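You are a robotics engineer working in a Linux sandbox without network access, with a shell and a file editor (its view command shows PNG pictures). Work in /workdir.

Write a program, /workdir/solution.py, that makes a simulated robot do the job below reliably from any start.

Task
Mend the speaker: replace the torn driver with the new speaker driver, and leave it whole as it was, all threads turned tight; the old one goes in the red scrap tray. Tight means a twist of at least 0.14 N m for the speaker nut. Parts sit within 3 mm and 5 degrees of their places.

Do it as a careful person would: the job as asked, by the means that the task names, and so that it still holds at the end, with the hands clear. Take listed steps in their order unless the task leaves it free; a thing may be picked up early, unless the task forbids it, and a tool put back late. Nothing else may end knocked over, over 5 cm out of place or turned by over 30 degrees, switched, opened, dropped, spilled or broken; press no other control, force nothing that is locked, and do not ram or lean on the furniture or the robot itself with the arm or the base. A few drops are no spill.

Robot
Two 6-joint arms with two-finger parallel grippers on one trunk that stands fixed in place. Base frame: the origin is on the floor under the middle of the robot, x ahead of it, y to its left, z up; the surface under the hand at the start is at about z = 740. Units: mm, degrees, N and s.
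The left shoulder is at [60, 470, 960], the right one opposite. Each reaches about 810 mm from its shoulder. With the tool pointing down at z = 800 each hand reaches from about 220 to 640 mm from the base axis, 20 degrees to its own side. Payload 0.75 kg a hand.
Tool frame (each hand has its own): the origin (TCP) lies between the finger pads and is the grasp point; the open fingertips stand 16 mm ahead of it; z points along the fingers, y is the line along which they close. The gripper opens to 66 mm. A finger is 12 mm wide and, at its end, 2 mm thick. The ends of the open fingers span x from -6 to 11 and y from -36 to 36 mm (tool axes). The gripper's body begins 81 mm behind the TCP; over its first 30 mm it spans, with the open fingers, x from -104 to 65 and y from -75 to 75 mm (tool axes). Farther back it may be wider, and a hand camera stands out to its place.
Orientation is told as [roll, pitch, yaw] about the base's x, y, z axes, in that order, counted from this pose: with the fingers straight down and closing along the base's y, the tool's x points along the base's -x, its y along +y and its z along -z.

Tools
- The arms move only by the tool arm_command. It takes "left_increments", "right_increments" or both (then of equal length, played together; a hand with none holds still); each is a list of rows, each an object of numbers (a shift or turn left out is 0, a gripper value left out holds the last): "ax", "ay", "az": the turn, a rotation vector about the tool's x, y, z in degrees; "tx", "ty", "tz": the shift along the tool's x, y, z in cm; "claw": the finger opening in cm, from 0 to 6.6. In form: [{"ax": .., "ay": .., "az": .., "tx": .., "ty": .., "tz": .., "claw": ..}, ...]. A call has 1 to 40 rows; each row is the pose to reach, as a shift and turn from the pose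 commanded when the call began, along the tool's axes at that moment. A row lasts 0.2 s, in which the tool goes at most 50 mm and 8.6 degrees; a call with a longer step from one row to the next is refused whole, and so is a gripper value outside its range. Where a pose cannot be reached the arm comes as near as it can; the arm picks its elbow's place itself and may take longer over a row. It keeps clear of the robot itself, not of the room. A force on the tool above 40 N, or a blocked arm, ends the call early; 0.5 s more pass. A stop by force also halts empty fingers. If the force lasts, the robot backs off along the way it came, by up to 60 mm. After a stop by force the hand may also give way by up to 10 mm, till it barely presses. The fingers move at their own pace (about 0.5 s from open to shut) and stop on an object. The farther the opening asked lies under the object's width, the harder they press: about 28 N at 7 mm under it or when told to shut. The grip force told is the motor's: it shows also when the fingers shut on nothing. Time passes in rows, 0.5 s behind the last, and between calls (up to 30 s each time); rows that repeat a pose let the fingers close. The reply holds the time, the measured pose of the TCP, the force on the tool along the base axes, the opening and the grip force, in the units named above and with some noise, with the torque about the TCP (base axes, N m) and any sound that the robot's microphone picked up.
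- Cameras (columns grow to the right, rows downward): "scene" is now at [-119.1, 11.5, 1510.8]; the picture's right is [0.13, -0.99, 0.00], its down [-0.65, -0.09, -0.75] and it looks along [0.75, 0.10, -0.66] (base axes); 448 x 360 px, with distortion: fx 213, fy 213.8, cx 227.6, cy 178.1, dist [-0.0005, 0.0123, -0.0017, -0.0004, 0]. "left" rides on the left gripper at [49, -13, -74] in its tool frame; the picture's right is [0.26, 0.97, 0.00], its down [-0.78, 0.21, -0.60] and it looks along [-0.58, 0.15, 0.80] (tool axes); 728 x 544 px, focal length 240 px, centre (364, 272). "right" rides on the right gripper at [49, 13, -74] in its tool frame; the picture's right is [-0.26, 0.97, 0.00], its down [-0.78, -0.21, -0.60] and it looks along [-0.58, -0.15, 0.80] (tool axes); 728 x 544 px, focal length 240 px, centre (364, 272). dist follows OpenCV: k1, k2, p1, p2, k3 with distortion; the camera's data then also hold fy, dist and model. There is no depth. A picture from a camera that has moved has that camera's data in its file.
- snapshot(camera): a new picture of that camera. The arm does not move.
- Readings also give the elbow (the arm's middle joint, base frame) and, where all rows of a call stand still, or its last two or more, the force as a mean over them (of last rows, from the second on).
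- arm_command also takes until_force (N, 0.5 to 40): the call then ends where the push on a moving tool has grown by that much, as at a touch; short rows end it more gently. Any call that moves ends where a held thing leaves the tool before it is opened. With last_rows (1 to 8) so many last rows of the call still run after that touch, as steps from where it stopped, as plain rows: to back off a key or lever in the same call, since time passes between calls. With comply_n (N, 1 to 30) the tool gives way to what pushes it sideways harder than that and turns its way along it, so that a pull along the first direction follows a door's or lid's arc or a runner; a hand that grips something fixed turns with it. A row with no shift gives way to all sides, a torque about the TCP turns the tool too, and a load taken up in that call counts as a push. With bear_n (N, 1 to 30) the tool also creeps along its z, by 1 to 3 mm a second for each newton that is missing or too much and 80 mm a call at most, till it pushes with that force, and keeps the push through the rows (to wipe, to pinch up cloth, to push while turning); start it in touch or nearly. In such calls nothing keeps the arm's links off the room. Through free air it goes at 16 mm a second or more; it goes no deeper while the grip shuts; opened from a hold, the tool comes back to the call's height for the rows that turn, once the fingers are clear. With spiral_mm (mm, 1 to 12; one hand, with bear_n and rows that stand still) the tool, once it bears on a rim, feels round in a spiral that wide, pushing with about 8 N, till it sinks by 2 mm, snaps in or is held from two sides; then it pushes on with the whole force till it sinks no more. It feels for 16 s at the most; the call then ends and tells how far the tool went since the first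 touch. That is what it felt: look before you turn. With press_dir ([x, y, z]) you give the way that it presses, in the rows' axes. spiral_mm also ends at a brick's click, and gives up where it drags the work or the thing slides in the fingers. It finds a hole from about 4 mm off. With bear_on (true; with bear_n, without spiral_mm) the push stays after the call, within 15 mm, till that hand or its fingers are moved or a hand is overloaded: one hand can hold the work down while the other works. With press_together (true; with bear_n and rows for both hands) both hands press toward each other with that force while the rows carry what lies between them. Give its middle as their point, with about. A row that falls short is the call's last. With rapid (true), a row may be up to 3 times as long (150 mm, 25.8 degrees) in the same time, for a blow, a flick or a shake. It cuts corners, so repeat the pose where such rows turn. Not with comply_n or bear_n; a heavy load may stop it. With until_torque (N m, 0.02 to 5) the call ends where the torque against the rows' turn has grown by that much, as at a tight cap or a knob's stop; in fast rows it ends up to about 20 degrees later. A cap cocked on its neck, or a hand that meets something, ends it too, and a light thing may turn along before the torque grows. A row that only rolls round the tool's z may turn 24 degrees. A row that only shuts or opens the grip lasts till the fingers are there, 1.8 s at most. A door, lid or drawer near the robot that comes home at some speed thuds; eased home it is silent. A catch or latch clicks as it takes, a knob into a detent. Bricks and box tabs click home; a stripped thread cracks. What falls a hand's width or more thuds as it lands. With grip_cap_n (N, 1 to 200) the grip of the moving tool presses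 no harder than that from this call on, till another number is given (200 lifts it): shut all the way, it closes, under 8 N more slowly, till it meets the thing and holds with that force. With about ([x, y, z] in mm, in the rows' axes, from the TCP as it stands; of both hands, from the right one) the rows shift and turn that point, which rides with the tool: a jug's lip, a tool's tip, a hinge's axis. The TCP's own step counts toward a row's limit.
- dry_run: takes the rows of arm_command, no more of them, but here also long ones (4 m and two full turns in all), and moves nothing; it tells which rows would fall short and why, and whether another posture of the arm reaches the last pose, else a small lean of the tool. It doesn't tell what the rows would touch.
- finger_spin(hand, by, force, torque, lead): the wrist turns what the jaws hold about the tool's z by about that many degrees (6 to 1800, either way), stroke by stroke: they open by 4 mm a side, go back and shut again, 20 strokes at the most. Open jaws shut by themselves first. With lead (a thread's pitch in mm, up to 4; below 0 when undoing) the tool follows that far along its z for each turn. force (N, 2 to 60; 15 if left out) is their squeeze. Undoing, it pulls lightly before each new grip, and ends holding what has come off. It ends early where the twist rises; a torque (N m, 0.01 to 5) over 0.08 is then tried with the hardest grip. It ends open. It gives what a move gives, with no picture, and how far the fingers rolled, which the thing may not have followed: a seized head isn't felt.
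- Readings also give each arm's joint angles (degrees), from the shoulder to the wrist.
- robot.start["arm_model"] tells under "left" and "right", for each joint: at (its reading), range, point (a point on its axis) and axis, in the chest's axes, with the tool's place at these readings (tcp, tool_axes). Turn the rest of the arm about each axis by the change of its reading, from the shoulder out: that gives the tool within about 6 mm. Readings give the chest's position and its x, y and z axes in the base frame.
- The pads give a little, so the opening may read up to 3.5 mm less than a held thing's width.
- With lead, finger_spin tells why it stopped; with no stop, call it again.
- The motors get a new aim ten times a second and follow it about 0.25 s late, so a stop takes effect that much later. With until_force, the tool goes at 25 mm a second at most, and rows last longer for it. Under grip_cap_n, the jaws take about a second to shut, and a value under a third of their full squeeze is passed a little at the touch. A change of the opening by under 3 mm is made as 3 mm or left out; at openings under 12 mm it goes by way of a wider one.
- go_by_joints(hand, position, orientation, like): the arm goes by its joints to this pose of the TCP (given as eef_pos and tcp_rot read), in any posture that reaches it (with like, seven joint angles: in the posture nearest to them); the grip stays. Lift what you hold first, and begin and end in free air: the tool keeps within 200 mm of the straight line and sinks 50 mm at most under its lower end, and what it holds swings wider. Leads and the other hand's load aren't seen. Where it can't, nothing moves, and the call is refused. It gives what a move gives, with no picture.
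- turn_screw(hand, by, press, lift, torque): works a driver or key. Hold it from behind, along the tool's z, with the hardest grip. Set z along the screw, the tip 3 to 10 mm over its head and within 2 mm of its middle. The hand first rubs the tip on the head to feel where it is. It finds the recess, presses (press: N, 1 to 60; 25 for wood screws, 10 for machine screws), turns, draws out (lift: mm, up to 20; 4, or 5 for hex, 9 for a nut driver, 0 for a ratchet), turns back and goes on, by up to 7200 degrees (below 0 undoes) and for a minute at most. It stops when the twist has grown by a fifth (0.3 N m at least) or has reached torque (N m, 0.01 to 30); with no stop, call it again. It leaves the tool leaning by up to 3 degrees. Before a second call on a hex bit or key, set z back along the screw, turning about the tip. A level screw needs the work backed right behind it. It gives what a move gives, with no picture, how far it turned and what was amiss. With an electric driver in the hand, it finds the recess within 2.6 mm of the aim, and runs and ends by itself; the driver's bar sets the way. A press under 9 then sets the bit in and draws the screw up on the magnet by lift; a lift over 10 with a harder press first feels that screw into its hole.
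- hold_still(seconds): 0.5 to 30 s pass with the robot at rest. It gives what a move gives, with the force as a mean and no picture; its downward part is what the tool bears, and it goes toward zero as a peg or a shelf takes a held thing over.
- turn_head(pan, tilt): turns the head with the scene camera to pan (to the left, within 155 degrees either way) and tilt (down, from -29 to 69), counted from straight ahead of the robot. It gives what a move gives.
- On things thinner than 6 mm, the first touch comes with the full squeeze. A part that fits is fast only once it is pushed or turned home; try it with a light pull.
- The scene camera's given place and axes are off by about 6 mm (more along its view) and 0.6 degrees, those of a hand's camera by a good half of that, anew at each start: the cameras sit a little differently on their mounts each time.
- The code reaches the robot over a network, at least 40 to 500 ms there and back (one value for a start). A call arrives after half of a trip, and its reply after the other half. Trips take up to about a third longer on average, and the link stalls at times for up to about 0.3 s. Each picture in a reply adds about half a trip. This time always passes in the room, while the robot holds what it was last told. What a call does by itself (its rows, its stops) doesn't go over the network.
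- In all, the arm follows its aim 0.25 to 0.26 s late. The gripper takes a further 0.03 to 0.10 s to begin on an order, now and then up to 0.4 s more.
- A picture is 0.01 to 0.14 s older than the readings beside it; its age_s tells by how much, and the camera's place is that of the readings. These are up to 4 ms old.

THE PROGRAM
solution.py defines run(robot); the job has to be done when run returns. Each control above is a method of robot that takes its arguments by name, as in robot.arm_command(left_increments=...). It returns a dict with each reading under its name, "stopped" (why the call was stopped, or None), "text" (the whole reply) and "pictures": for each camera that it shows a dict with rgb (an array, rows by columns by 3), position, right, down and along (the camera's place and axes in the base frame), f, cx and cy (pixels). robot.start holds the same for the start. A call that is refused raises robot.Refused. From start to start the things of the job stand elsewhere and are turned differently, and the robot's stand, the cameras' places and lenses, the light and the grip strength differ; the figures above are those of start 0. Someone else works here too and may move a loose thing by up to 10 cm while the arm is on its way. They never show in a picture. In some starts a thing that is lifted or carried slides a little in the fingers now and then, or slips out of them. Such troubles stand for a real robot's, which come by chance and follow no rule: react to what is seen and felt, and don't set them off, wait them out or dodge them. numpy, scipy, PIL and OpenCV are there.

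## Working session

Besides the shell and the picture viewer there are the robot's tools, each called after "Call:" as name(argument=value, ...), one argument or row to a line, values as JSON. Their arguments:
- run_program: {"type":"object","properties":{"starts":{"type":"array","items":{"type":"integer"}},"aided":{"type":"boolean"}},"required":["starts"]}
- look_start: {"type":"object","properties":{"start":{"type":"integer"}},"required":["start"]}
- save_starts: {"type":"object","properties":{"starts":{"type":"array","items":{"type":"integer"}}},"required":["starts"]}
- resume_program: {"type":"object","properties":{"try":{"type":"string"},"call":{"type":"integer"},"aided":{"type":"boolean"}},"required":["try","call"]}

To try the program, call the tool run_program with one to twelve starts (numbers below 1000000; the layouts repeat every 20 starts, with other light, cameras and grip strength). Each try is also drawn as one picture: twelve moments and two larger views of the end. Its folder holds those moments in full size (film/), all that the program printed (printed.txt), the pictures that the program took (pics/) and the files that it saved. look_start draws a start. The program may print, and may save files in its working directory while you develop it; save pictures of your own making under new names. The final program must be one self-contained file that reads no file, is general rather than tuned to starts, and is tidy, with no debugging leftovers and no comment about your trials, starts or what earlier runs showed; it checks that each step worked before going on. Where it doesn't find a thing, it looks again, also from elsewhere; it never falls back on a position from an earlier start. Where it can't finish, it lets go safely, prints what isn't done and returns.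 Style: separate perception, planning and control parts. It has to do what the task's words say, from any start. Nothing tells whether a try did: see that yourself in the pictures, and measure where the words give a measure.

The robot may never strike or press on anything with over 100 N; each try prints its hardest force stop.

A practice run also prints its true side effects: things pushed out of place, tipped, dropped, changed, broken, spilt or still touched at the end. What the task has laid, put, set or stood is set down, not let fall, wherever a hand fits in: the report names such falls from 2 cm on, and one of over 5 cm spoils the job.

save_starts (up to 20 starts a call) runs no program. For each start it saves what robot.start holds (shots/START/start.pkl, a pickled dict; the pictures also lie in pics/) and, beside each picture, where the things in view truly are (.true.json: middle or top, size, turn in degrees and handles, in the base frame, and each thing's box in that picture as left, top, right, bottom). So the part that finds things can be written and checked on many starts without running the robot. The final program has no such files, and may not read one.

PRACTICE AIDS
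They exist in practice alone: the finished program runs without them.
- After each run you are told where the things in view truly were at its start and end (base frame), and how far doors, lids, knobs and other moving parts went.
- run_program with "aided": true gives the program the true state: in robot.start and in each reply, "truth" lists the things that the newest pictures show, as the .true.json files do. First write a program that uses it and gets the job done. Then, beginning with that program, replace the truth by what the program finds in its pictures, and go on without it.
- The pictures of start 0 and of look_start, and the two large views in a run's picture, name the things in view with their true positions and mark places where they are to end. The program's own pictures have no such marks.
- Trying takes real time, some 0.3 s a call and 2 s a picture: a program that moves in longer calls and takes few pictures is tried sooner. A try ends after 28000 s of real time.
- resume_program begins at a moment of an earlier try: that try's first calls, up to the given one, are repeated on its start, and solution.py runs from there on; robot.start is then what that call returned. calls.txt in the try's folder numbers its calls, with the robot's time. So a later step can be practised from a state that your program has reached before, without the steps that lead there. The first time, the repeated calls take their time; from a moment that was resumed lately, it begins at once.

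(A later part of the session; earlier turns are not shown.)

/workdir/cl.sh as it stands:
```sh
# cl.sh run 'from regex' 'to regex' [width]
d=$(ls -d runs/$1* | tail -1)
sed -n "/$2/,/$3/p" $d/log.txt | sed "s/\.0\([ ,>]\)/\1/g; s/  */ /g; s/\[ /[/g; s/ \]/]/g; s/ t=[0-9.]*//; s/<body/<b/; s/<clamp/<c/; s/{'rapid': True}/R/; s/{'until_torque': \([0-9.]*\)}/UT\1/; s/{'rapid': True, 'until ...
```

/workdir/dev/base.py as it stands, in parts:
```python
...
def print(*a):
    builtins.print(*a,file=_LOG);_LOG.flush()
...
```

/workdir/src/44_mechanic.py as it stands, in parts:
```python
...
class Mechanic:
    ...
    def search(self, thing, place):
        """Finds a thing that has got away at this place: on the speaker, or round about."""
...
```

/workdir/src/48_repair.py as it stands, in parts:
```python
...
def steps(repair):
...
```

```bash
cd /workdir; sh cl.sh 032_start47 'STEP 14' 'STEP 15' 260; sh cl.sh 032_start42 'STEP 1 ' 'STEP 2 ' 200 | head -24; python3 - <<'E'
import cv2,numpy as np
L=[('032_start48',59),('032_start47',84),('032_start47',85),('032_start47',12),('032_start42',68),('032_start41',65)]
ims=[cv2.resize(cv2.imread(f'/workdir/runs/{r}/see{n:03d}.jpg'),None,fx=0.75,fy=0.75) for r,n in L]
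cv2.imwrite('/workdir/pics/a.png',np.vstack([np.hstack(ims[:3]),np.hstack(ims[3:])]))
E
```

```text
==== STEP 14 putting the speaker back call 484 real 2066 cpu 53
 l #485 n=30 p=[336.6 469.6 998.1] q6=2 lag=[0.4 -0.4 -0.9 -1.4 0.2 0.6] F=[-1. -0.4 -2.6] T=[-0.01 -0.08 0.07] w=66 g=0 <b 333 96 789 y-81 t0> <grille 333 96 817 y-81 t0>
 r #486 n=24 p=[327. 63.3 897.8] q6=-43 lag=[0.4 -0.1 -1.1 1. 0.2 -0.4] F=[-3.9 -7.3 -0.1] T=[0.02 0.01 -0.08] w=66 g=0.1 <b 333 96 789 y-81 t0> <grille 333 96 817 y-81 t0>
SEE 82 r speaker n=79 share=0.99 step [1.2 -0.5 2.2 -0.3 -0.4 -0.1] surprise 3
 r #488 n=3 p=[323. 97.7 853.5] q6=-41 lag=[0.4 -0.9 1.4 0.5 -1.3 0.1] F=[-4.3 -9.6 0.] T=[0.04 -0.06 0.05] w=66 g=0.1 <b 333 96 789 y-81 t0> <grille 333 96 817 y-81 t0>
SEE 83 r speaker n=64 share=0.98 step [0.4 0.3 0.5 -0. -0.3 -0.] surprise 1
 r #490 n=20 p=[323.1 95.6 845.4] q6=-41 lag=[0.1 -1.6 0. 0.3 0.2 -0.1] F=[-2.2 -4.8 -1.7] T=[0.04 -0.02 -0.01] w=66 g=0 <b 333 96 789 y-81 t0> <grille 333 96 817 y-81 t0>
 r #491 n=21 p=[322.1 99. 861.9] q6=-41 lag=[-0.1 -0.2 0.3 0.2 -0.1 -0.2] F=[1.2 1.4 -0.5] T=[-0.05 -0.02 0.] w=66 g=0.1 <b 333 96 789 y-81 t0> <grille 333 96 817 y-81 t0>
 r #492 n=35 p=[322.5 98.9 798.] q6=-44 lag=[0. -0.3 0.2 0. 0.1 0.2] F=[0.6 0.2 -0.8] T=[-0.07 0.03 0.04] w=66 g=0 <b 333 96 789 y-81 t0> <grille 333 96 817 y-81 t0>
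 r #493 n=19 p=[322.9 99.5 803.8] q6=-44 lag=[0.1 0.1 0.4 -0.1 -0.4 -0.1] F=[-1.2 -1. 0.1] T=[-0.05 0.02 0.] w=66 g=0 <b 333 96 789 y-81 t0> <grille 333 96 817 y-81 t0>
 r #494 n=20 p=[321.1 98.9 798.4] q6=-44 lag=[-0. -0.2 0. -0.2 0.1 0.1] F=[-0.2 -0.7 -0.5] T=[0.06 -0.03 -0.01] w=66 g=0.1 <b 333 96 789 y-81 t0> <grille 333 96 817 y-81 t0>
 r #495 n=2 p=[321.4 98.8 798.5] q6=-44 lag=[0. -0.1 -0. -0.1 0.1 0.1] F=[-1.3 -0.9 0.1] T=[0.22 0.04 -0.01] w=55.8 g=32.2 <b 333 96 789 y-81 t0> <grille 333 96 817 y-81 t0>
SEE 84 r speaker n=0 share=0.00 held [0. 0. 0. 0. 0. 0.]
 r #497 n=36 p=[298.1 55.1 818.5] q6=-47 lag=[0. -0.6 -0.9 0.1 0.3 0.1] F=[-0.8 -1.2 -8.2] T=[0.07 -0.02 0.] w=55.8 g=32.2 <b 309 53 810 y-81 t1> <grille 309 53 837 y-81 t1>
 r #498 n=12 p=[486.5 -62.8 834.5] q6=-68 lag=[-3.4 1.4 -1.1 -2.7 0.1 0.4] F=[-13.7 -1. 3.6] T=[0.19 0.32 -0.32] w=57.5 g=32.4 <b 492 -58 792 y-86 t9> <grille 496 -58 820 y-86 t9>
SEE 85 r speaker n=67 share=0.58 held [4. 0.6 38.1 -0.6 3.5 0.8]
 r #500 n=18 p=[519.2 -118.6 834.1] q6=-74 lag=[0.7 -2. 0. 1.1 0.1 0.4] F=[6.6 8.9 -3.9] T=[0.01 0.11 0.02] w=57.3 g=31 <b 527 -114 792 y-88 t6> <grille 530 -114 819 y-88 t6>
 r #501 n=3 p=[518.9 -118.9 833.7] q6=-74 lag=[0.7 -0.4 0.9 0.7 0.5 0.3] F=[3.2 6.9 2.8] T=[0.2 -0.25 -0.19] w=57.2 g=30.7 <b 527 -114 792 y-88 t6> <grille 529 -114 819 y-88 t6>
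 r #502 n=2 p=[521.1 -129. 829.2] q6=-74 lag=[0.8 -0.1 -0.5 0.8 -0.3 0.1] F=[-8.9 -0.9 2.4] T=[0. 0.26 -0.05] w=66 g=0.1 <b 525 -115 791 y-87 t4> <grille 527 -115 819 y-88 t4>
 r #503 n=9 p=[535.5 -156.2 884.9] q6=-70 lag=[3. -1.6 -0.8 1.2 0.4 0.8] F=[1. -0.5 -2.2] T=[0.07 -0.05 0.01] w=66 g=0 <b 523 -115 789 y-87 t0> <grille 523 -115 817 y-87 t0>
 r #504 n=3 p=[547. -180. 921.5] q6=-68 lag=[2.4 -1.5 -0.9 1.5 0.5 0.9] F=[0. -0.4 -2.1] T=[0.08 -0.03 0.06] w=66 g=0 <b 523 -115 789 y-87 t0> <grille 523 -115 817 y-87 t0>
SEE 86 r speaker n=97 share=0.97 step [-8.7 -7.2 -0.6 -0.1 -0.2 0.2] surprise 28
==== STEP 15 making sure that the grille is latched call 505 real 2151 cpu 57
==== STEP 1 bringing the speaker within reach of both hands call 7 real 25 cpu 10
 l #8 n=9 p=[559.9 125.3 846.] q6=8 lag=[-0.3 -0.2 1.1 0.1 -0.4 0.5] F=[0. -0.2 1.9] T=[-0.01 0.08 -0.06] w=65.9 g=0.1 <b 437 280 789 y-131 t0>
SEE 3 l new driver n=68 share=0.91 step [-2.4 -1.7 2.2 -0.7 -0.1 1.5] surprise 3
 l #10 n=2 p=[554. 125.5 793.5] q6=11 lag=[0.1 -0.2 0.6 0.5 -0.5 -0.1] F=[1. -0.2 1.8] T=[0.04 0.06 -0.02] w=56.1 g=0.1 <b 437 280 789 y-131 t0>
SEE 4 l new driver n=68 share=0.76 step [-0.5 -0.4 0.2 0.1 -0.5 -0.3] surprise 2
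 l #12 n=20 p=[553.2 127.9 787.] q6=10 lag=[0.1 -1.6 0.6 0.2 -0.3 0.] F=[3. -2.2 -1.6] T=[-0.03 -0.05 0.01] w=56.1 g=0.1 <b 437 280 789 y-131 t0>
 l #13 n=21 p=[553.8 124.6 800.1] q6=11 lag=[-0.1 -0. -0.1 0.3 0.1 -0.4] F=[3. -4.2 -0.4] T=[0.04 0.04 -0.03] w=56.1 g=0.1 <b 437 280 789 y-131 t0>
 l #14 n=22 p=[553.8 125.4 785.3] q6=11 lag=[-0.1 -0.1 0.2 0.2 -0.4 -0.1] F=[-2.2 2.8 -0.6] T=[-0.05 -0.03 0.01] w=56.1 g=0 <b 437 280 789 y-131 t0>
 l #15 n=2 p=[553.9 125.4 785.5] q6=11 lag=[-0. -0. 0.1 0. -0.1 -0.] F=[-1.8 -0.1 0.7] T=[0.02 0.03 0.01] w=0 g=24.8 <b 437 280 789 y-131 t0>
 l #16 n=2 p=[554. 125.3 785.6] q6=10 lag=[0. -0. 0. -0.1 -0. 0.1] F=[-0.8 0.5 0.2] T=[0.03 -0.01 0.] w=55.6 g=0.2 <b 437 280 789 y-131 t0>
 l #17 n=3 p=[553.2 123.9 806.2] q6=10 lag=[-0. -0.9 -0.1 -0.2 0.2 -0.1] F=[2.4 -1.4 -3.3] T=[-0.03 -0.04 0.03] w=55.6 g=0.1 <b 437 280 789 y-131 t0>
TROUBLE the fingers did not get the new driver 
 l #18 n=2 p=[552.9 124.1 806.4] q6=10 lag=[0. 0. -0. -0. -0.1 0.] F=[-1.8 0. -1.6] T=[-0.07 -0.09 0.01] w=65.7 g=0 <b 437 280 789 y-131 t0>
 l #19 n=3 p=[550.7 125.8 835.] q6=10 lag=[0. -0.4 -1.1 0.1 0.4 -0.1] F=[0.3 0.3 -2.6] T=[0.01 -0.06 0.04] w=65.7 g=0.1 <b 437 280 789 y-131 t0>
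 l #20 n=1 p=[556.2 124.6 853.6] q6=10 lag=[-0.2 -0.9 0.5 -0.4 -0.3 0.4] F=[0.3 -0.1 -2.4] T=[0.01 -0.09 -0.06] w=65.7 g=0 <b 437 280 789 y-131 t0>
SEE 5 l new driver n=0 share=0.00 step [0. 0. 0. 0. 0. 0.] surprise 0
 l #22 n=9 p=[473.6 183.1 930.5] q6=4 lag=[-0. -0.2 0.5 -0.2 0.3 -0.] F=[5.1 -4.9 -0.7] T=[0.05 0.06 0.03] w=65.7 g=0 <b 437 280 789 y-131 t0>
SEE 6 l new driver n=66 share=0.98 step [-67.1 43.7 -0.9 -0. 0.2 0.] surprise 7
TROUBLE the new driver was not where it had been 
 l #24 n=20 p=[456.1 303.1 914.3] q6=-104 lag=[-0.1 1.2 -0.6 -0.8 0.6 -0.] F=[-5.9 1.7 -0.8] T=[-0.01 -0.02 0.05] w=65.7 g=0 <b 437 280 789 y-131 t0>
SEE 7 l speaker n=77 share=1.00 step [2.3 0.6 0.7 0.6 -1. 0.] surprise 5
 l #26 n=3 p=[440.7 278.8 868.7] q6=-100 lag=[0.6 1.3 0.6 -0.6 0.1 1.3] F=[0.6 0.8 2.] T=[-0.03 0.06 -0.04] w=65.7 g=0.1 <b 437 280 789 y-131 t0>
SEE 8 l speaker n=68 share=1.00 step [0.1 0.8 0.3 0.2 -0.2 -0.1] surprise 2
 l #28 n=20 p=[440.2 279.2 866.9] q6=-99 lag=[0.1 0.5 0.1 -0. 0.5 -0.1] F=[4. -1.8 -0.3] T=[0.05 0.02 0.02] w=65.7 g=0 <b 437 280 789 y-131 t0>
```

View /workdir/pics/a.png

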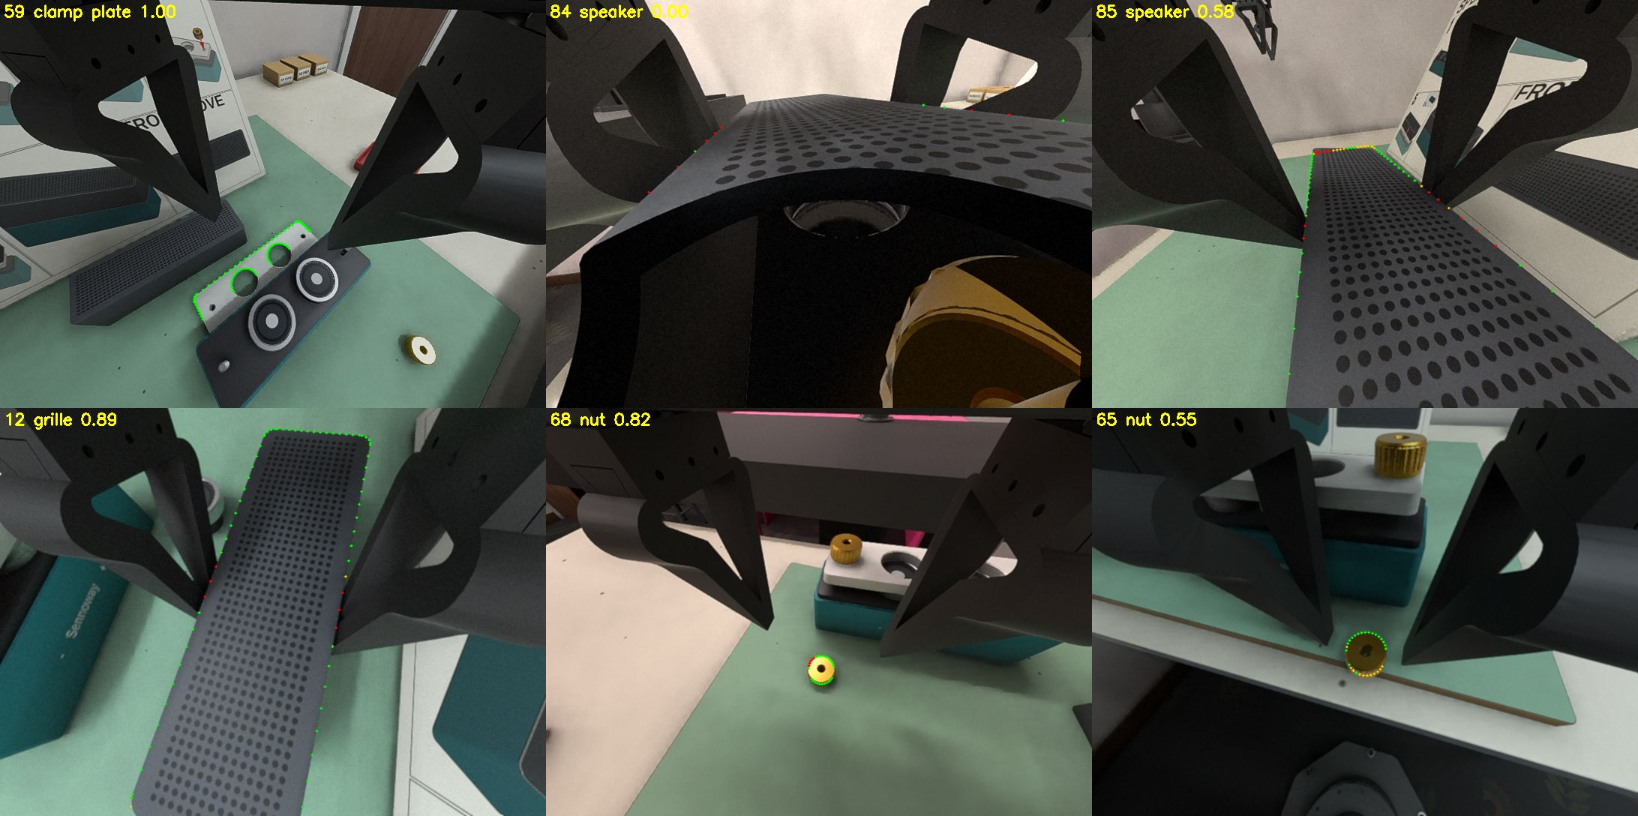

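```bash
cd /workdir; cat > dev/slips.py <<'E'
import glob,re,sys,numpy as np
for f in sorted(glob.glob('runs/0[2-9]*/log.txt')):
    L=open(f).read().split('\n');step='';out=[];steps=[]
    for i,l in enumerate(L):
        if l.startswith('==== STEP'): step=l.split()[2];steps.append(step)
        m=re.match(r'SEE \d+ [lr] (.*) n=\d+ share=(\S+) held \[([^\]]*)',l)
        if m:
            v=np.array(m.group(3).split(),float)
            if v[2]>2.5 or abs(v[0])>5: out.append(f"s{step} {m.group(1)} {v[[0,2,4]]}")
        if 'left the tool' in l or ('TROUBLE' in l and 'slipped' in l and 'left the tool' not in L[i-1]): out.append(f"s{step} DROP {re.search(r'p=[^]]*',l).group(0) if 'p=' in l else ''} {' '.join(re.findall(r'<[^>]*>',l)[1:])}")
    if steps and (out or len(steps)>8): print(f[5:17],steps[0],'-',steps[-1],'|',' | '.join(out))
E
python3 dev/slips.py
```

```text
027_start12/ 8 - 15 | s11 DROP p=[351.9 177.9 839.8 <clamp 348.0 111.0 816.0 y-86.0 t0> <nut 344.0 180.0 827.0 y-43.0 t0>
028_start13/ 0 - 11 | s11 DROP p=[327.2 165.5 839.3 <clamp 323.0 90.0 816.0 y-96.0 t0> <nut 330.0 160.0 826.0 y-61.0 t0> | s11 DROP p=[336.1 173.1 839.  <clamp 316.0 90.0 816.0 y-92.0 t0> <nut 318.0 160.0 826.0 y-57.0 t0> | s11 DROP p=[319.4 153.4 840.3 <clamp 319.0 89.0 816.0 y-95.0 t0> <nut 325.0 159.0 826.0 y-60.0 t0> | s11 DROP p=[324.9 154.  841.1 <clamp 322.0 89.0 816.0 y-96.0 t1> <nut 329.0 159.0 826.0 y-64.0 t1> | s11 DROP p=[322.3 145.  836.2 <clamp 320.0 92.0 816.0 y-98.0 t0> <nut 330.0 162.0 826.0 y-66.0 t0> | s11 DROP p=[327.1 157.1 838.5 <clamp 323.0 93.0 816.0 y-99.0 t3> <nut 334.0 162.0 827.0 y-67.0 t3> | s11 DROP p=[320.7 149.5 837.4 <clamp 319.0 95.0 816.0 y-99.0 t0> <nut 330.0 165.0 826.0 y-52.0 t0> | s11 DROP p=[331.5 162.6 840.6 <clamp 328.0 94.0 817.0 y-101.0 t6>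 <nut 341.0 163.0 828.0 y-69.0 t6>
028_start5/l 0 - 15 | s12 DROP p=[326.5  -2.  840.9 <clamp 329.0 63.0 817.0 y-97.0 t3> <nut 338.0 133.0 827.0 y-4.0 t3> <nut 320.0 -6.0 827.0 y22.0 t3>
030_start24/ 0 - 15 | s2 grille [-1.1  6.1  0.4] | s3 nut [ 5.8  1.  -1.6] | s4 speaker [-0.2  4.6 -0.4] | s13 grille [0.3 7.2 0.5] | s13 grille [0.1 3.3 0.2]
030_start29/ 0 - 4 | s4 DROP p=[327.2  70.2 897.9 <nut 338.0 105.0 815.0 y-61.0 t0> <nut 308.0 236.0 756.0 y-76.0 t0>
031_start27/ 0 - 14 | s5 DROP p=[356.5 104.2 845.6 <clamp 371.0 93.0 815.0 y-87.0 t0> | s7 DROP p=[356.3  67.3 834.4 <driver 370.0 66.0 798.0 y-85.0 t0> | s7 DROP p=[356.5  67.7 837.  <driver 369.0 65.0 798.0 y-84.0 t0>
031_start37/ 0 - 15 | 
031_start39/ 0 - 15 | 
032_start41/ 0 - 16 | s7 torn driver [ 1.1  5.8 -1.4]
032_start42/ 0 - 16 | 
032_start47/ 0 - 16 | s2 grille [-12.6  -5.6   0.1] | s9 clamp plate [0.1 5.4 0. ] | s14 speaker [ 4.  38.1  3.5]
032_start48/ 0 - 9 | s9 clamp plate [ 0.1  6.5 -0.1] | s9 DROP p=[380.7  98.1 870.7 <clamp 398.0 96.0 754.0 y-86.0 t180>
```

```bash
cd /workdir; grep -H 'SEE [0-9]* [lr] nut' runs/03[012]*/log.txt runs/028*/log.txt | awk '{split($6,a,"="); if (a[2]<0.8) print}' | cut -c1-150; grep -c 'SEE [0-9]* [lr] nut' runs/03[012]*/log.txt | tr '\n' ' '; ls runs/032_start42/pics | sed -n '1,6p;130,136p'; cat dev/env.py
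```

```text
runs/030_start24/log.txt:SEE 64 l nut n=28 share=0.68 step [-3.   2.1 -3.7  0.3  0.1 -0. ] surprise 9
runs/030_start24/log.txt:SEE 73 l nut n=0 share=0.00 step [0. 0. 0. 0. 0. 0.] surprise 0
runs/030_start24/log.txt:SEE 74 l nut n=0 share=0.00 step [0. 0. 0. 0. 0. 0.] surprise 0
runs/030_start24/log.txt:SEE 75 l nut n=0 share=0.00 step [0. 0. 0. 0. 0. 0.] surprise 0
runs/030_start24/log.txt:SEE 76 l nut n=0 share=0.00 step [0. 0. 0. 0. 0. 0.] surprise 0
runs/030_start24/log.txt:SEE 77 l nut n=0 share=0.00 step [0. 0. 0. 0. 0. 0.] surprise 0
runs/030_start24/log.txt:SEE 78 l nut n=22 share=0.73 step [-73.6   7.9 -10.1   0.8   1.4   0. ] surprise 21
runs/031_start27/log.txt:SEE 83 l nut n=28 share=0.71 step [ 0.4  3.  -4.2  0.6  0.1 -0. ] surprise 5
runs/031_start39/log.txt:SEE 63 l nut n=28 share=0.68 step [ 1.  -0.4 -7.5  0.2  0.3  0. ] surprise 26
runs/031_start39/log.txt:SEE 65 l nut n=29 share=0.76 step [-0.5 -0.4 -1.7  0.4  0.  -0. ] surprise 5
runs/032_start41/log.txt:SEE 65 l nut n=29 share=0.55 step [ 0.5  0.3 -0.2 -0.2  0.   0. ] surprise 2
runs/032_start41/log.txt:SEE 66 l nut n=25 share=0.68 step [-2.  -0.2 -2.4  0.  -0.   0. ] surprise 3
runs/032_start42/log.txt:SEE 57 l nut n=28 share=0.71 step [-0.   0.7 -1.9 -0.  -0.1  0. ] surprise 2
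runs/032_start42/log.txt:SEE 71 l nut n=29 share=0.76 step [ 3.5 -0.4 10.6 -0.9  0.8  1.1] surprise 59
runs/032_start42/log.txt:SEE 73 l nut n=28 share=0.68 step [-4.3 -1.7 -3.4  0.2  0.2  1.7] surprise 12
runs/028_start5/log.txt:SEE 56 l nut n=27 share=0.78 step [-0.8  1.  -2.5  0.1  0.2 -0. ] surprise 4
runs/030_start24/log.txt:22 runs/030_start29/log.txt:5 runs/031_start20/log.txt:2 runs/031_start27/log.txt:18 runs/031_start37/log.txt:14 runs/031_start39/log.txt:15 runs/032_start41/log.txt:22 runs/032_start42/log.txt:24 runs/032_start47/log.txt:18 runs/032_start48/log.txt:4 000_left.json
000_left.png
000_right.json
000_right.png
000_scene.json
000_scene.png
413_left.png
415_left.json
415_left.png
417_left.json
417_left.png
419_left.json
419_left.png
import glob,os,pickle,json,sys,time
os.chdir('/tmp')
for _f in sorted(glob.glob('/workdir/src/[1-9]*.py')): exec(compile(open(_f).read(),_f,'exec'))
os.chdir('/workdir')
def note(*a): print(*a)
np.set_printoptions(precision=2,suppress=True,linewidth=220)
def start(i): return pickle.load(open(f'/workdir/shots/{i}/start.pkl','rb'))
def truths(i):
    d={}
    for c in ['scene','left','right']:
        for t in json.load(open(f'/workdir/shots/{i}/pics/000_{c}.true.json'))['things']: d[t['name']]=t
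    return d
def dots(im,uv,col,r=1):
    for q in np.asarray(uv).reshape(-1,2):
        if np.abs(q).max()<3000: cv2.circle(im,(int(q[0]*8),int(q[1]*8)),int(8*r),col,-1,cv2.LINE_AA,3)
def grid(ims,cols,out,sc=1.0):
    ims=[cv2.resize(i,None,fx=sc,fy=sc,interpolation=cv2.INTER_AREA if sc<1 else cv2.INTER_CUBIC) if sc!=1 else i for i in ims]
    while len(ims)%cols: ims.append(ims[0]*0)
    cv2.imwrite(out,np.vstack([np.hstack(ims[i:i+cols]) for i in range(0,len(ims),cols)]))
def mkview(d,offset=None,chain=None):
    tool=chain.pose(d['q']+(d['offset'] if offset is None else offset));m=Pose(*d['mount'])
    b=board_colour(d['pic']['rgb'])
    v=View(d['pic'],tool@m,b,[(s,m.inverse()) for s in finger_solids(d['w'])]);v.tool=tool;return v
def draw(v,outline,m,im=None,screens=(),sc=1):
    if im is None:
        im=np.clip(v.rgb[:,:,::-1],0,255).astype(np.uint8).copy()
        if sc!=1: im=cv2.resize(im,None,fx=sc,fy=sc,interpolation=cv2.INTER_CUBIC)
    P,n,s,f=edge_shifts(v,outline,m.pose,2.5,screens)
    if len(P):
        uv=(v.project(P)+.5)*sc-.5;ok=f&(np.abs(s)<1);dots(im,uv[ok],(0,255,0),1);dots(im,uv[f&~ok],(0,200,255),1);dots(im,uv[~f],(0,0,255),1)
    return im
```

```bash
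cd /workdir && wc -l src/* && cat b.sh final.sh && cat src/10_geometry* src/20_camera* src/22_parts*
```

```text
    82 src/05_debug.py
   198 src/10_geometry.py
   114 src/20_camera.py
   111 src/22_parts.py
    84 src/23_kit.py
   206 src/24_fit.py
   101 src/26_survey.py
   133 src/28_sight.py
   207 src/30_plan.py
   270 src/40_control.py
   206 src/44_mechanic.py
   528 src/48_repair.py
  2240 total
# b.sh [run dir] [step] [stop]
cd /workdir
cat src/10_geometry.py src/05_debug.py src/[2-5]*.py > solution.py
if [ -n "$1" ] && [ "$1" != "-" ]; then f=$(ls -d runs/$1*| head -1)/ck$(printf %02d $2).pkl; sed -i "s#^RESUME=None#RESUME='/workdir/$f'#" solution.py; echo $f; grep "==== STEP $2 " $(dirname $f)/log.txt; fi
if [ -n "$3" ]; then sed -i "s#^STOP=99#STOP=$3#" solution.py; fi
python3 -m py_compile solution.py
# builds the final solution.py (no debugging) from src/
cd /workdir
cat src/10_geometry.py src/[2-5]*.py | grep -v '# DBG$' | sed 's/for index, (name, step) in enumerate(todo):/for index, (_, step) in enumerate(todo):/' > solution.py
python3 -m py_compile solution.py && python3 -m pyflakes solution.py 2>/dev/null; grep -n 'note(\|DBG\|verify(\|show(' solution.py; wc -l solution.py
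"""Mend the speaker: open it, swap the torn driver for the new one and close it again.

Units are mm, degrees, N and s; places are in the robot's base frame.
"""
import re

import cv2
import numpy as np
from scipy.optimize import least_squares
from scipy.spatial import ConvexHull
from scipy.spatial.transform import Rotation

# =============================================================================
# Geometry
# =============================================================================

UP = np.array([0.0, 0.0, 1.0])
TOOL_DOWN = np.diag([-1.0, 1.0, -1.0])


class Trouble(Exception):
    """A step did not work."""


class Slipped(Trouble):
    """A thing has left the fingers at this place."""

    def __init__(self, thing, place):
        super().__init__(f"the {thing.name} slipped out of the fingers")
        self.thing, self.place = thing, place


def unit(v):
    v = np.asarray(v, float)
    return v / np.maximum(np.linalg.norm(v, axis=-1, keepdims=True), 1e-12)


def turn(vector):
    """Rotation matrix of a rotation vector in degrees."""
    return cv2.Rodrigues(np.radians(np.asarray(vector, float)))[0]


def turn_vector(matrix):
    return Rotation.from_matrix(matrix).as_rotvec(degrees=True)


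def wrap(angle, period=360.0):
    return (angle + period / 2) % period - period / 2


class Pose:
    """A rigid placement: position p and axes R (as columns)."""

    def __init__(self, p=(0, 0, 0), R=None):
        self.p = np.array(p, float)
        self.R = np.eye(3) if R is None else np.array(R, float)

    @staticmethod
    def level(p, yaw=0.0):
        return Pose(p, turn(UP * yaw))

    @property
    def yaw(self):
        return float(np.degrees(np.arctan2(self.R[1, 0], self.R[0, 0])))

    @property
    def tilt(self):
        return float(np.degrees(np.arccos(min(1.0, abs(self.R[2, 2])))))

    def __matmul__(self, other):
        return Pose(self.p + self.R @ other.p, self.R @ other.R)

    def inverse(self):
        return Pose(-self.R.T @ self.p, self.R.T)

    def apply(self, points):
        return np.asarray(points, float) @ self.R.T + self.p

    def local(self, points):
        return (np.asarray(points, float) - self.p) @ self.R

    def shifted(self, by):
        return Pose(self.p + by, self.R)

    def raised(self, by):
        return self.shifted(UP * by)

    def spun(self, by):
        return Pose(self.p, turn(UP * by) @ self.R)

    def moved(self, step):
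        """Shifted by step[:3] and turned about its own origin by step[3:], in the outer axes."""
        return Pose(self.p + step[:3], turn(step[3:]) @ self.R)

    def step_to(self, other):
        return np.r_[other.p - self.p, turn_vector(other.R @ self.R.T)]


def tool_pose(p, yaw=0.0, lean=0.0):
    """Fingers down, turned by yaw; lean swings them forward, away from the camera's side."""
    return Pose(p, turn(UP * yaw) @ turn([0, -lean, 0]) @ TOOL_DOWN)


class Solid:
    """A convex body, used to tell what it hides from a camera and what comes near it."""

    def __init__(self, corners, margin=0.0):
        self.planes = ConvexHull(np.asarray(corners, float)).equations - [0, 0, 0, margin]

    @staticmethod
    def box(half_x, half_y, bottom, top, margin=0.0):
        return Solid([(x, y, z) for x in (-half_x, half_x) for y in (-half_y, half_y)
                      for z in (bottom, top)], margin)

    @staticmethod
    def drum(radius, bottom, top, margin=0.0):
        angles = np.radians(np.arange(0, 360, 30))
        return Solid([(radius * np.cos(a), radius * np.sin(a), z) for a in angles
                      for z in (bottom, top)], margin)

    def gaps(self, pose, points):
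        """About how far these points lie outside the body."""
        return (pose.local(points) @ self.planes[:, :3].T + self.planes[:, 3]).max(axis=-1)

    def hides(self, pose, eye, points):
        eye, points = pose.local(eye), pose.local(points)
        start = self.planes[:, :3] @ eye + self.planes[:, 3]
        rate = (points - eye) @ self.planes[:, :3].T
        rate[np.abs(rate) < 1e-9] = 1e-9
        crossing = -start / rate
        enter = np.where(rate < 0, crossing, 0.0).max(axis=1)
        leave = np.where(rate > 0, crossing, 1.0).min(axis=1)
        return np.maximum(enter, 0.0) < np.minimum(leave, 1.0)


class Chain:
    """Kinematics of one arm, from the model that the robot tells."""

    JOINTS = [0, 1, 3, 4, 5, 6]

    def __init__(self, start, side):
        model = start["arm_model"][side]
        chest = Pose(start["chest position"], np.array(start["chest axes"], float).T)
        self.rest = np.array(model["at"], float)[self.JOINTS]
        self.limits = np.array(model["range"], float)[self.JOINTS]
        self.points = chest.apply(np.array(model["point"])[self.JOINTS])
        self.axes = unit(np.array(model["axis"])[self.JOINTS] @ chest.R.T)
        u, _, v = np.linalg.svd(chest.R @ np.array(model["tool_axes"]).T)
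        self.tool = Pose(chest.apply(model["tcp"]), u @ v)
        self.shoulder = self.points[1]

    def forward(self, q):
        """The tool's pose and how it changes (mm, degrees) per degree of each joint."""
        R, p = np.eye(3), np.zeros(3)
        points, axes = np.zeros((6, 3)), np.zeros((6, 3))
        for i in range(6):
            points[i], axes[i] = R @ self.points[i] + p, R @ self.axes[i]
            R = R @ turn(self.axes[i] * (q[i] - self.rest[i]))
            p = points[i] - R @ self.points[i]
        tool = Pose(p, R) @ self.tool
        return tool, np.vstack([np.radians(np.cross(axes, tool.p - points).T), axes.T])

    def pose(self, q):
        return self.forward(q)[0]

    def solve(self, pose, seed):
        """Joint angles near the seed for this pose, or None if there are none."""
        q = np.array(seed, float)
        for _ in range(40):
            tool, jacobian = self.forward(q)
            error = tool.step_to(pose)
            if np.abs(error).max() < 2e-3:
                return q
            step = np.linalg.solve(jacobian.T @ jacobian + 1e-4 * np.eye(6), jacobian.T @ error)
            q += step * min(1.0, 20.0 / np.abs(step).max())
        return None

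    def wrist(self, pose):
        """The way from the shoulder to the wrist with the tool in this pose."""
        return pose.p - pose.R[:, 2] * np.linalg.norm(self.tool.p - self.points[4]) - self.shoulder

    def posture(self, pose):
        """The elbow-up posture for this pose, or None if it is out of reach."""
        wrist = self.wrist(pose)
        heading = np.degrees(np.arctan2(wrist[1], wrist[0])) * np.sign(self.axes[0, 2])
        seed = np.array([heading, 20.0, 85.0, 0.0, 70.0, 0.0])
        twist = turn_vector(self.pose(seed).R.T @ pose.R)[2]
        seed[5] = twist * np.sign(self.axes[5] @ self.tool.R[:, 2])
        q = self.solve(pose, seed)
        if q is not None:
            q[[3, 5]] = wrap(q[[3, 5]])
        return q

    def slack(self, q):
        """Degrees that this posture keeps from the nearest joint limit."""
        if q is None:
            return -np.inf
        return float(min((q - self.limits[:, 0]).min(), (self.limits[:, 1] - q).min()))


# =============================================================================
# Perception: cameras
# =============================================================================

MIRROR = np.array([1.0, -1.0, 1.0])

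# Edges of the +y finger in the tool's frame, y counted from half the opening:
# the two ends, a point in the material beside the edge, and the number of samples.
FINGER_EDGES = [
    ((-3.24, 0.64, 9.11), (-21.98, 5.81, -43.19), (3.4, 1.7, -2.9), 16),
    ((6.03, 0.02, 15.89), (0.87, -0.05, 15.76), (3.4, 1.7, -2.9), 4),
    ((8.57, 2.65, 16.30), (18.02, 21.73, -29.45), (3.4, 1.7, -2.9), 16),
    ((14.51, 7.67, -55.75), (1.51, 7.38, -55.85), (1.3, 6.9, -61.9), 6),
    ((9.95, 6.36, -40.62), (7.48, 4.26, -25.70), (21.7, 19.6, -39.0), 8),
    ((15.13, 7.25, -48.15), (10.06, 6.58, -42.74), (21.7, 19.6, -39.0), 4),
    ((-18.02, 7.67, -65.13), (-18.11, 7.61, -59.15), (1.3, 6.9, -61.9), 4),
]
FINGER_PARTS = [
    [(-1, 0, 16), (8.5, 0, 16), (-1, 2.6, 16), (8.5, 2.6, 16), (-23, 6, -45), (15, 6, -45),
     (19, 23, -31), (-23, 27, -45)],
    [(19, 20, -29), (29, 30, -42), (29, 30, -56), (22, 8, -48), (22, 8, -70), (-23, 6, -43),
     (-23, 6, -80), (-23, 60, -80), (27, 60, -70), (27, 60, -45)],
]


def sample(image, pixels):
    pixels = np.asarray(pixels, np.float32)
    return cv2.remap(image, pixels[..., 0], pixels[..., 1], cv2.INTER_LINEAR, borderMode=cv2.BORDER_REPLICATE)


def peaks(profiles, places):
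    """Where each row of profiles is highest, between its samples, and how high."""
    best = np.clip(profiles.argmax(axis=1), 1, len(places) - 2)
    before, top, after = (profiles[np.arange(len(best)), best + k] for k in (-1, 0, 1))
    part = np.clip(0.5 * (before - after) / np.minimum(before - 2 * top + after, -1e-9), -1, 1)
    return places[best] + part * (places[1] - places[0]), top


class Lens:
    """A pinhole camera; its frame has x to the right, y down and z along the view."""

    def __init__(self, picture):
        self.f, self.centre = float(picture["f"]), np.array([picture["cx"], picture["cy"]], float)
        self.size = np.array(picture["rgb"].shape[1::-1])

    def project(self, camera, points):
        seen = camera.local(points)
        return seen[..., :2] / np.maximum(seen[..., 2:], 1.0) * self.f + self.centre

    def rays(self, camera, pixels):
        flat = (np.asarray(pixels, float) - self.centre) / self.f
        return np.concatenate([flat, np.ones_like(flat[..., :1])], axis=-1) @ camera.R.T

    def on_level(self, camera, pixels, height):
        rays = self.rays(camera, pixels)
        return camera.p + rays * (height - camera.p[2]) / np.minimum(rays[..., 2:], -1e-3)

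    def inside(self, pixels, margin=4):
        return ((pixels > margin) & (pixels < self.size - 1 - margin)).all(axis=-1)


def told_pose(picture):
    """The camera's pose as the robot tells it with a picture."""
    u, _, v = np.linalg.svd(np.c_[picture["right"], picture["down"], picture["along"]])
    return Pose(picture["position"], u @ v)


def nominal_mount(side):
    """A hand camera's place in the tool's frame, as designed."""
    sign = -1 if side == "left" else 1
    along = unit([-0.577, -0.153 * sign, 0.8025])
    down = unit(np.cross(along, [-0.256 * sign, 0.9666, 0]))
    return Pose([48.7, 12.9 * sign, -73.8], np.c_[np.cross(down, along), down, along])


def finger_samples(opening):
    """Points on both fingers' edges, the edges' directions and points in the material."""
    rows = [np.r_[np.add(a, share * np.subtract(b, a)), unit(np.subtract(b, a)), solid]
            for a, b, solid, count in FINGER_EDGES for share in np.linspace(0, 1, count)]
    rows = np.array(rows).reshape(-1, 3, 3) + np.array([[0, 1, 0], [0, 0, 0], [0, 1, 0]]) * opening / 2
    return np.vstack([rows, rows * MIRROR]).transpose(1, 0, 2)


def finger_solids(opening):
    return [Solid((np.array(part) + [0, opening / 2, 0]) * flip, 1.0)
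            for part in FINGER_PARTS for flip in (1, MIRROR)]


def fit_mount(side, picture, opening):
    """Finds a hand camera's true place from the fingers in its picture; also the share of edges found."""
    lens, nominal = Lens(picture), nominal_mount(side)
    image = cv2.GaussianBlur(picture["rgb"].max(axis=2).astype(np.float32), (0, 0), 0.7)
    points, directions, solid = finger_samples(opening)
    spread = np.array([5, 5, 5, 0.5, 0.5, 0.5])
    change = np.zeros(6)
    for reach in (40, 25, 14, 8, 4):
        mount = nominal.moved(change)
        pixels = lens.project(mount, points)
        normals = unit(lens.project(mount, points + 0.01 * directions) - pixels)[:, ::-1] * [-1, 1]
        normals *= np.sign(((pixels - lens.project(mount, solid)) * normals).sum(axis=1))[:, None]
        places = np.arange(-reach - 2, reach + 2.01, 0.5)
        profiles = sample(image, pixels[:, None] + places[:, None] * normals[:, None])
        shifts, steps = peaks((profiles[:, 4:] - profiles[:, :-4]) * (profiles[:, :-4] < 110), places[2:-2])
        found = (steps > 14) & lens.inside(pixels)
        targets = pixels + shifts[:, None] * normals

        def misses(x):
            gaps = ((lens.project(nominal.moved(x), points) - targets) * normals).sum(axis=1)
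            return np.r_[gaps[found], 0.5 * x / spread]

        change = least_squares(misses, change, loss="cauchy", f_scale=max(reach / 4, 0.5)).x
    return nominal.moved(change), float((np.abs(misses(change)[:-6]) < 1.0).sum() / len(points))


# =============================================================================
# Perception: what the parts look like
# =============================================================================

TABLE, BOARD = 740.0, 750.0
TRAY_FLOOR = 4.0
SEAM = 46.0              # heights over the speaker's foot: where the grille meets the body,
DECK = 51.0              # the deck with the wells,
PLATE_SEAT = 61.0        # the underside of the clamp plate,
NUT_SEAT = 70.0          # its top,
STUD_TOP = 79.0          # and the tips of the studs
GRILLE_HEIGHT, PLATE_HEIGHT, DRIVER_HEIGHT, NUT_HEIGHT = 42.0, 9.0, 26.0, 12.0
DRIVER_SEAT = PLATE_SEAT - DRIVER_HEIGHT
WELL_X, STUD_X = 27.0, 70.0
THREAD, PITCH = 5.0, 0.8  # how far a nut rises till it is free, and with each turn

SOLID, DARK, TEAL, BRIGHT, BRASS, BROWN, RED = range(7)


class Outline:
    """Points on a part's edges, in its own frame (origin under its middle, x along it).

    Each edge parts a high from a low region of one colour layer; high and low lead from the
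    edge into them, at most by depth. An edge counts only where its wall faces the camera.
    """

    FIELDS = ("points", "tangents", "high", "low", "wall", "depth", "layer")

    def __init__(self, *fields):
        for name, values in zip(self.FIELDS, fields):
            setattr(self, name, values)

    def __add__(self, other):
        return Outline(*(np.concatenate([getattr(self, n), getattr(other, n)]) for n in self.FIELDS))

    def __getitem__(self, chosen):
        return Outline(*(getattr(self, n)[chosen] for n in self.FIELDS))

    def __len__(self):
        return len(self.points)

    def at(self, x, z):
        moved = self[:]
        moved.points = self.points + [x, 0, z]
        return moved

    def faces(self, eye):
        """Which edges show from these eye positions, given in the part's frame."""
        towards = unit(np.asarray(eye)[..., None, :] - self.points)
        from_above = (towards[..., 2] > 0.12) | (self.high[:, 2] != 0)
        return from_above & (((towards * self.wall).sum(axis=-1) > 0.06) | ~self.wall.any(axis=1))


def edge(kind, layer, z, radius, half_x=None, half_y=None, depth=8.0):
    """A level edge round a circle or a rounded rectangle.

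    Kinds: "face" bounds a top, "hole" an opening in it, "far" a top where it stands out against
    the background, "foot" and "brim" the lower and upper end of a wall's colour.
    """
    straight = np.array([(half_x or radius) - radius, (half_y or radius) - radius])
    per_corner = int(np.clip(radius / 1.3, 3, 9))
    points, normals = [], []
    for quarter, corner in enumerate(([1, 1], [-1, 1], [-1, -1], [1, -1])):
        for angle in np.radians(90 * (quarter + (np.arange(per_corner) + 0.5) / per_corner)):
            normals.append([np.cos(angle), np.sin(angle)])
            points.append(straight * corner + radius * np.array(normals[-1]))
    for axis, spacing in ((0, 3.0), (1, 7.0)):
        length = straight[1 - axis]
        for sign in (1, -1):
            for along in np.linspace(-length, length, int(2 * length / spacing)):
                normals.append(np.roll([sign, 0], axis))
                points.append(np.roll([sign * (straight[axis] + radius), along], axis))
    count = len(points)
    out, up = np.c_[normals, np.zeros(count)], np.tile(UP, (count, 1))
    high, low, wall = {"face": (-out, out, 0 * out), "hole": (out, -out, 0 * out), "far": (-out, out, -out),
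                       "foot": (up, out, out), "brim": (-up, up, out)}[kind]
    return Outline(np.c_[points, np.full(count, z)], np.cross(UP, out), high, low, wall,
                   np.full(count, depth), np.full(count, layer))


def ends(outline):
    return outline[np.abs(outline.tangents[:, 1]) > 0.5]


def sides(outline):
    return outline[np.abs(outline.tangents[:, 1]) <= 0.5]


CASE = (6.0, 90.0, 27.8)
GRILLE = edge("far", DARK, GRILLE_HEIGHT - 1, *CASE, depth=20) + edge("foot", DARK, 0, *CASE, depth=20)
PLATE_TOP = (sides(edge("face", BRIGHT, PLATE_HEIGHT, 5.8, 83.0, 23.0))
             + ends(edge("far", BRIGHT, PLATE_HEIGHT, 5.8, 83.0, 23.0))
             + edge("hole", BRIGHT, PLATE_HEIGHT, 15.8, depth=5).at(WELL_X, 0)
             + edge("hole", BRIGHT, PLATE_HEIGHT, 15.8, depth=5).at(-WELL_X, 0))
PLATE = PLATE_TOP + edge("far", SOLID, PLATE_HEIGHT, 5.8, 83.0, 23.0) + edge("foot", SOLID, 0, 5.8, 83.0, 23.0)
NUT = edge("far", BRASS, NUT_HEIGHT - 0.5, 11.0, depth=6) + edge("foot", BRASS, 0.8, 11.0, depth=6)
CONE = edge("hole", BRIGHT, DRIVER_HEIGHT - 0.8, 16.2, depth=2) + edge("face", BRIGHT, DRIVER_HEIGHT - 1.9, 5.1, depth=4)
DRIVER = CONE + edge("far", SOLID, DRIVER_HEIGHT - 0.6, 20.0, depth=10)
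TORN_TOP = edge("hole", BROWN, DRIVER_HEIGHT - 0.8, 16.2, depth=2) + edge("far", BROWN, DRIVER_HEIGHT - 0.4, 20.0, depth=2)
TORN = TORN_TOP + edge("foot", BROWN, 16.3, 20.0, depth=2)
TRAY = edge("far", RED, 20.0, 8.0, 45.0, 50.0, depth=20) + edge("foot", RED, 0, 8.0, 45.0, 50.0, depth=15)

FOOT = edge("foot", TEAL, 0, *CASE, depth=20)
CLOSED = FOOT + edge("brim", TEAL, SEAM, *CASE, depth=20) + edge("far", DARK, SEAM + GRILLE_HEIGHT - 1, *CASE, depth=20)
NEAR_END = ends(edge("brim", TEAL, SEAM, 4.0, 87.3, 25.0, depth=6))
PLATED = FOOT + NEAR_END + PLATE_TOP.at(0, PLATE_SEAT)
BARE = (FOOT + NEAR_END + sides(edge("far", DARK, SEAM, 6.0, 89.5, 27.3, depth=20))
        + ends(edge("far", DARK, DECK - 0.7, 4.0, 87.3, 25.0, depth=20)))
WELL = edge("face", TEAL, DECK - 0.5, 14.2, depth=6)
```

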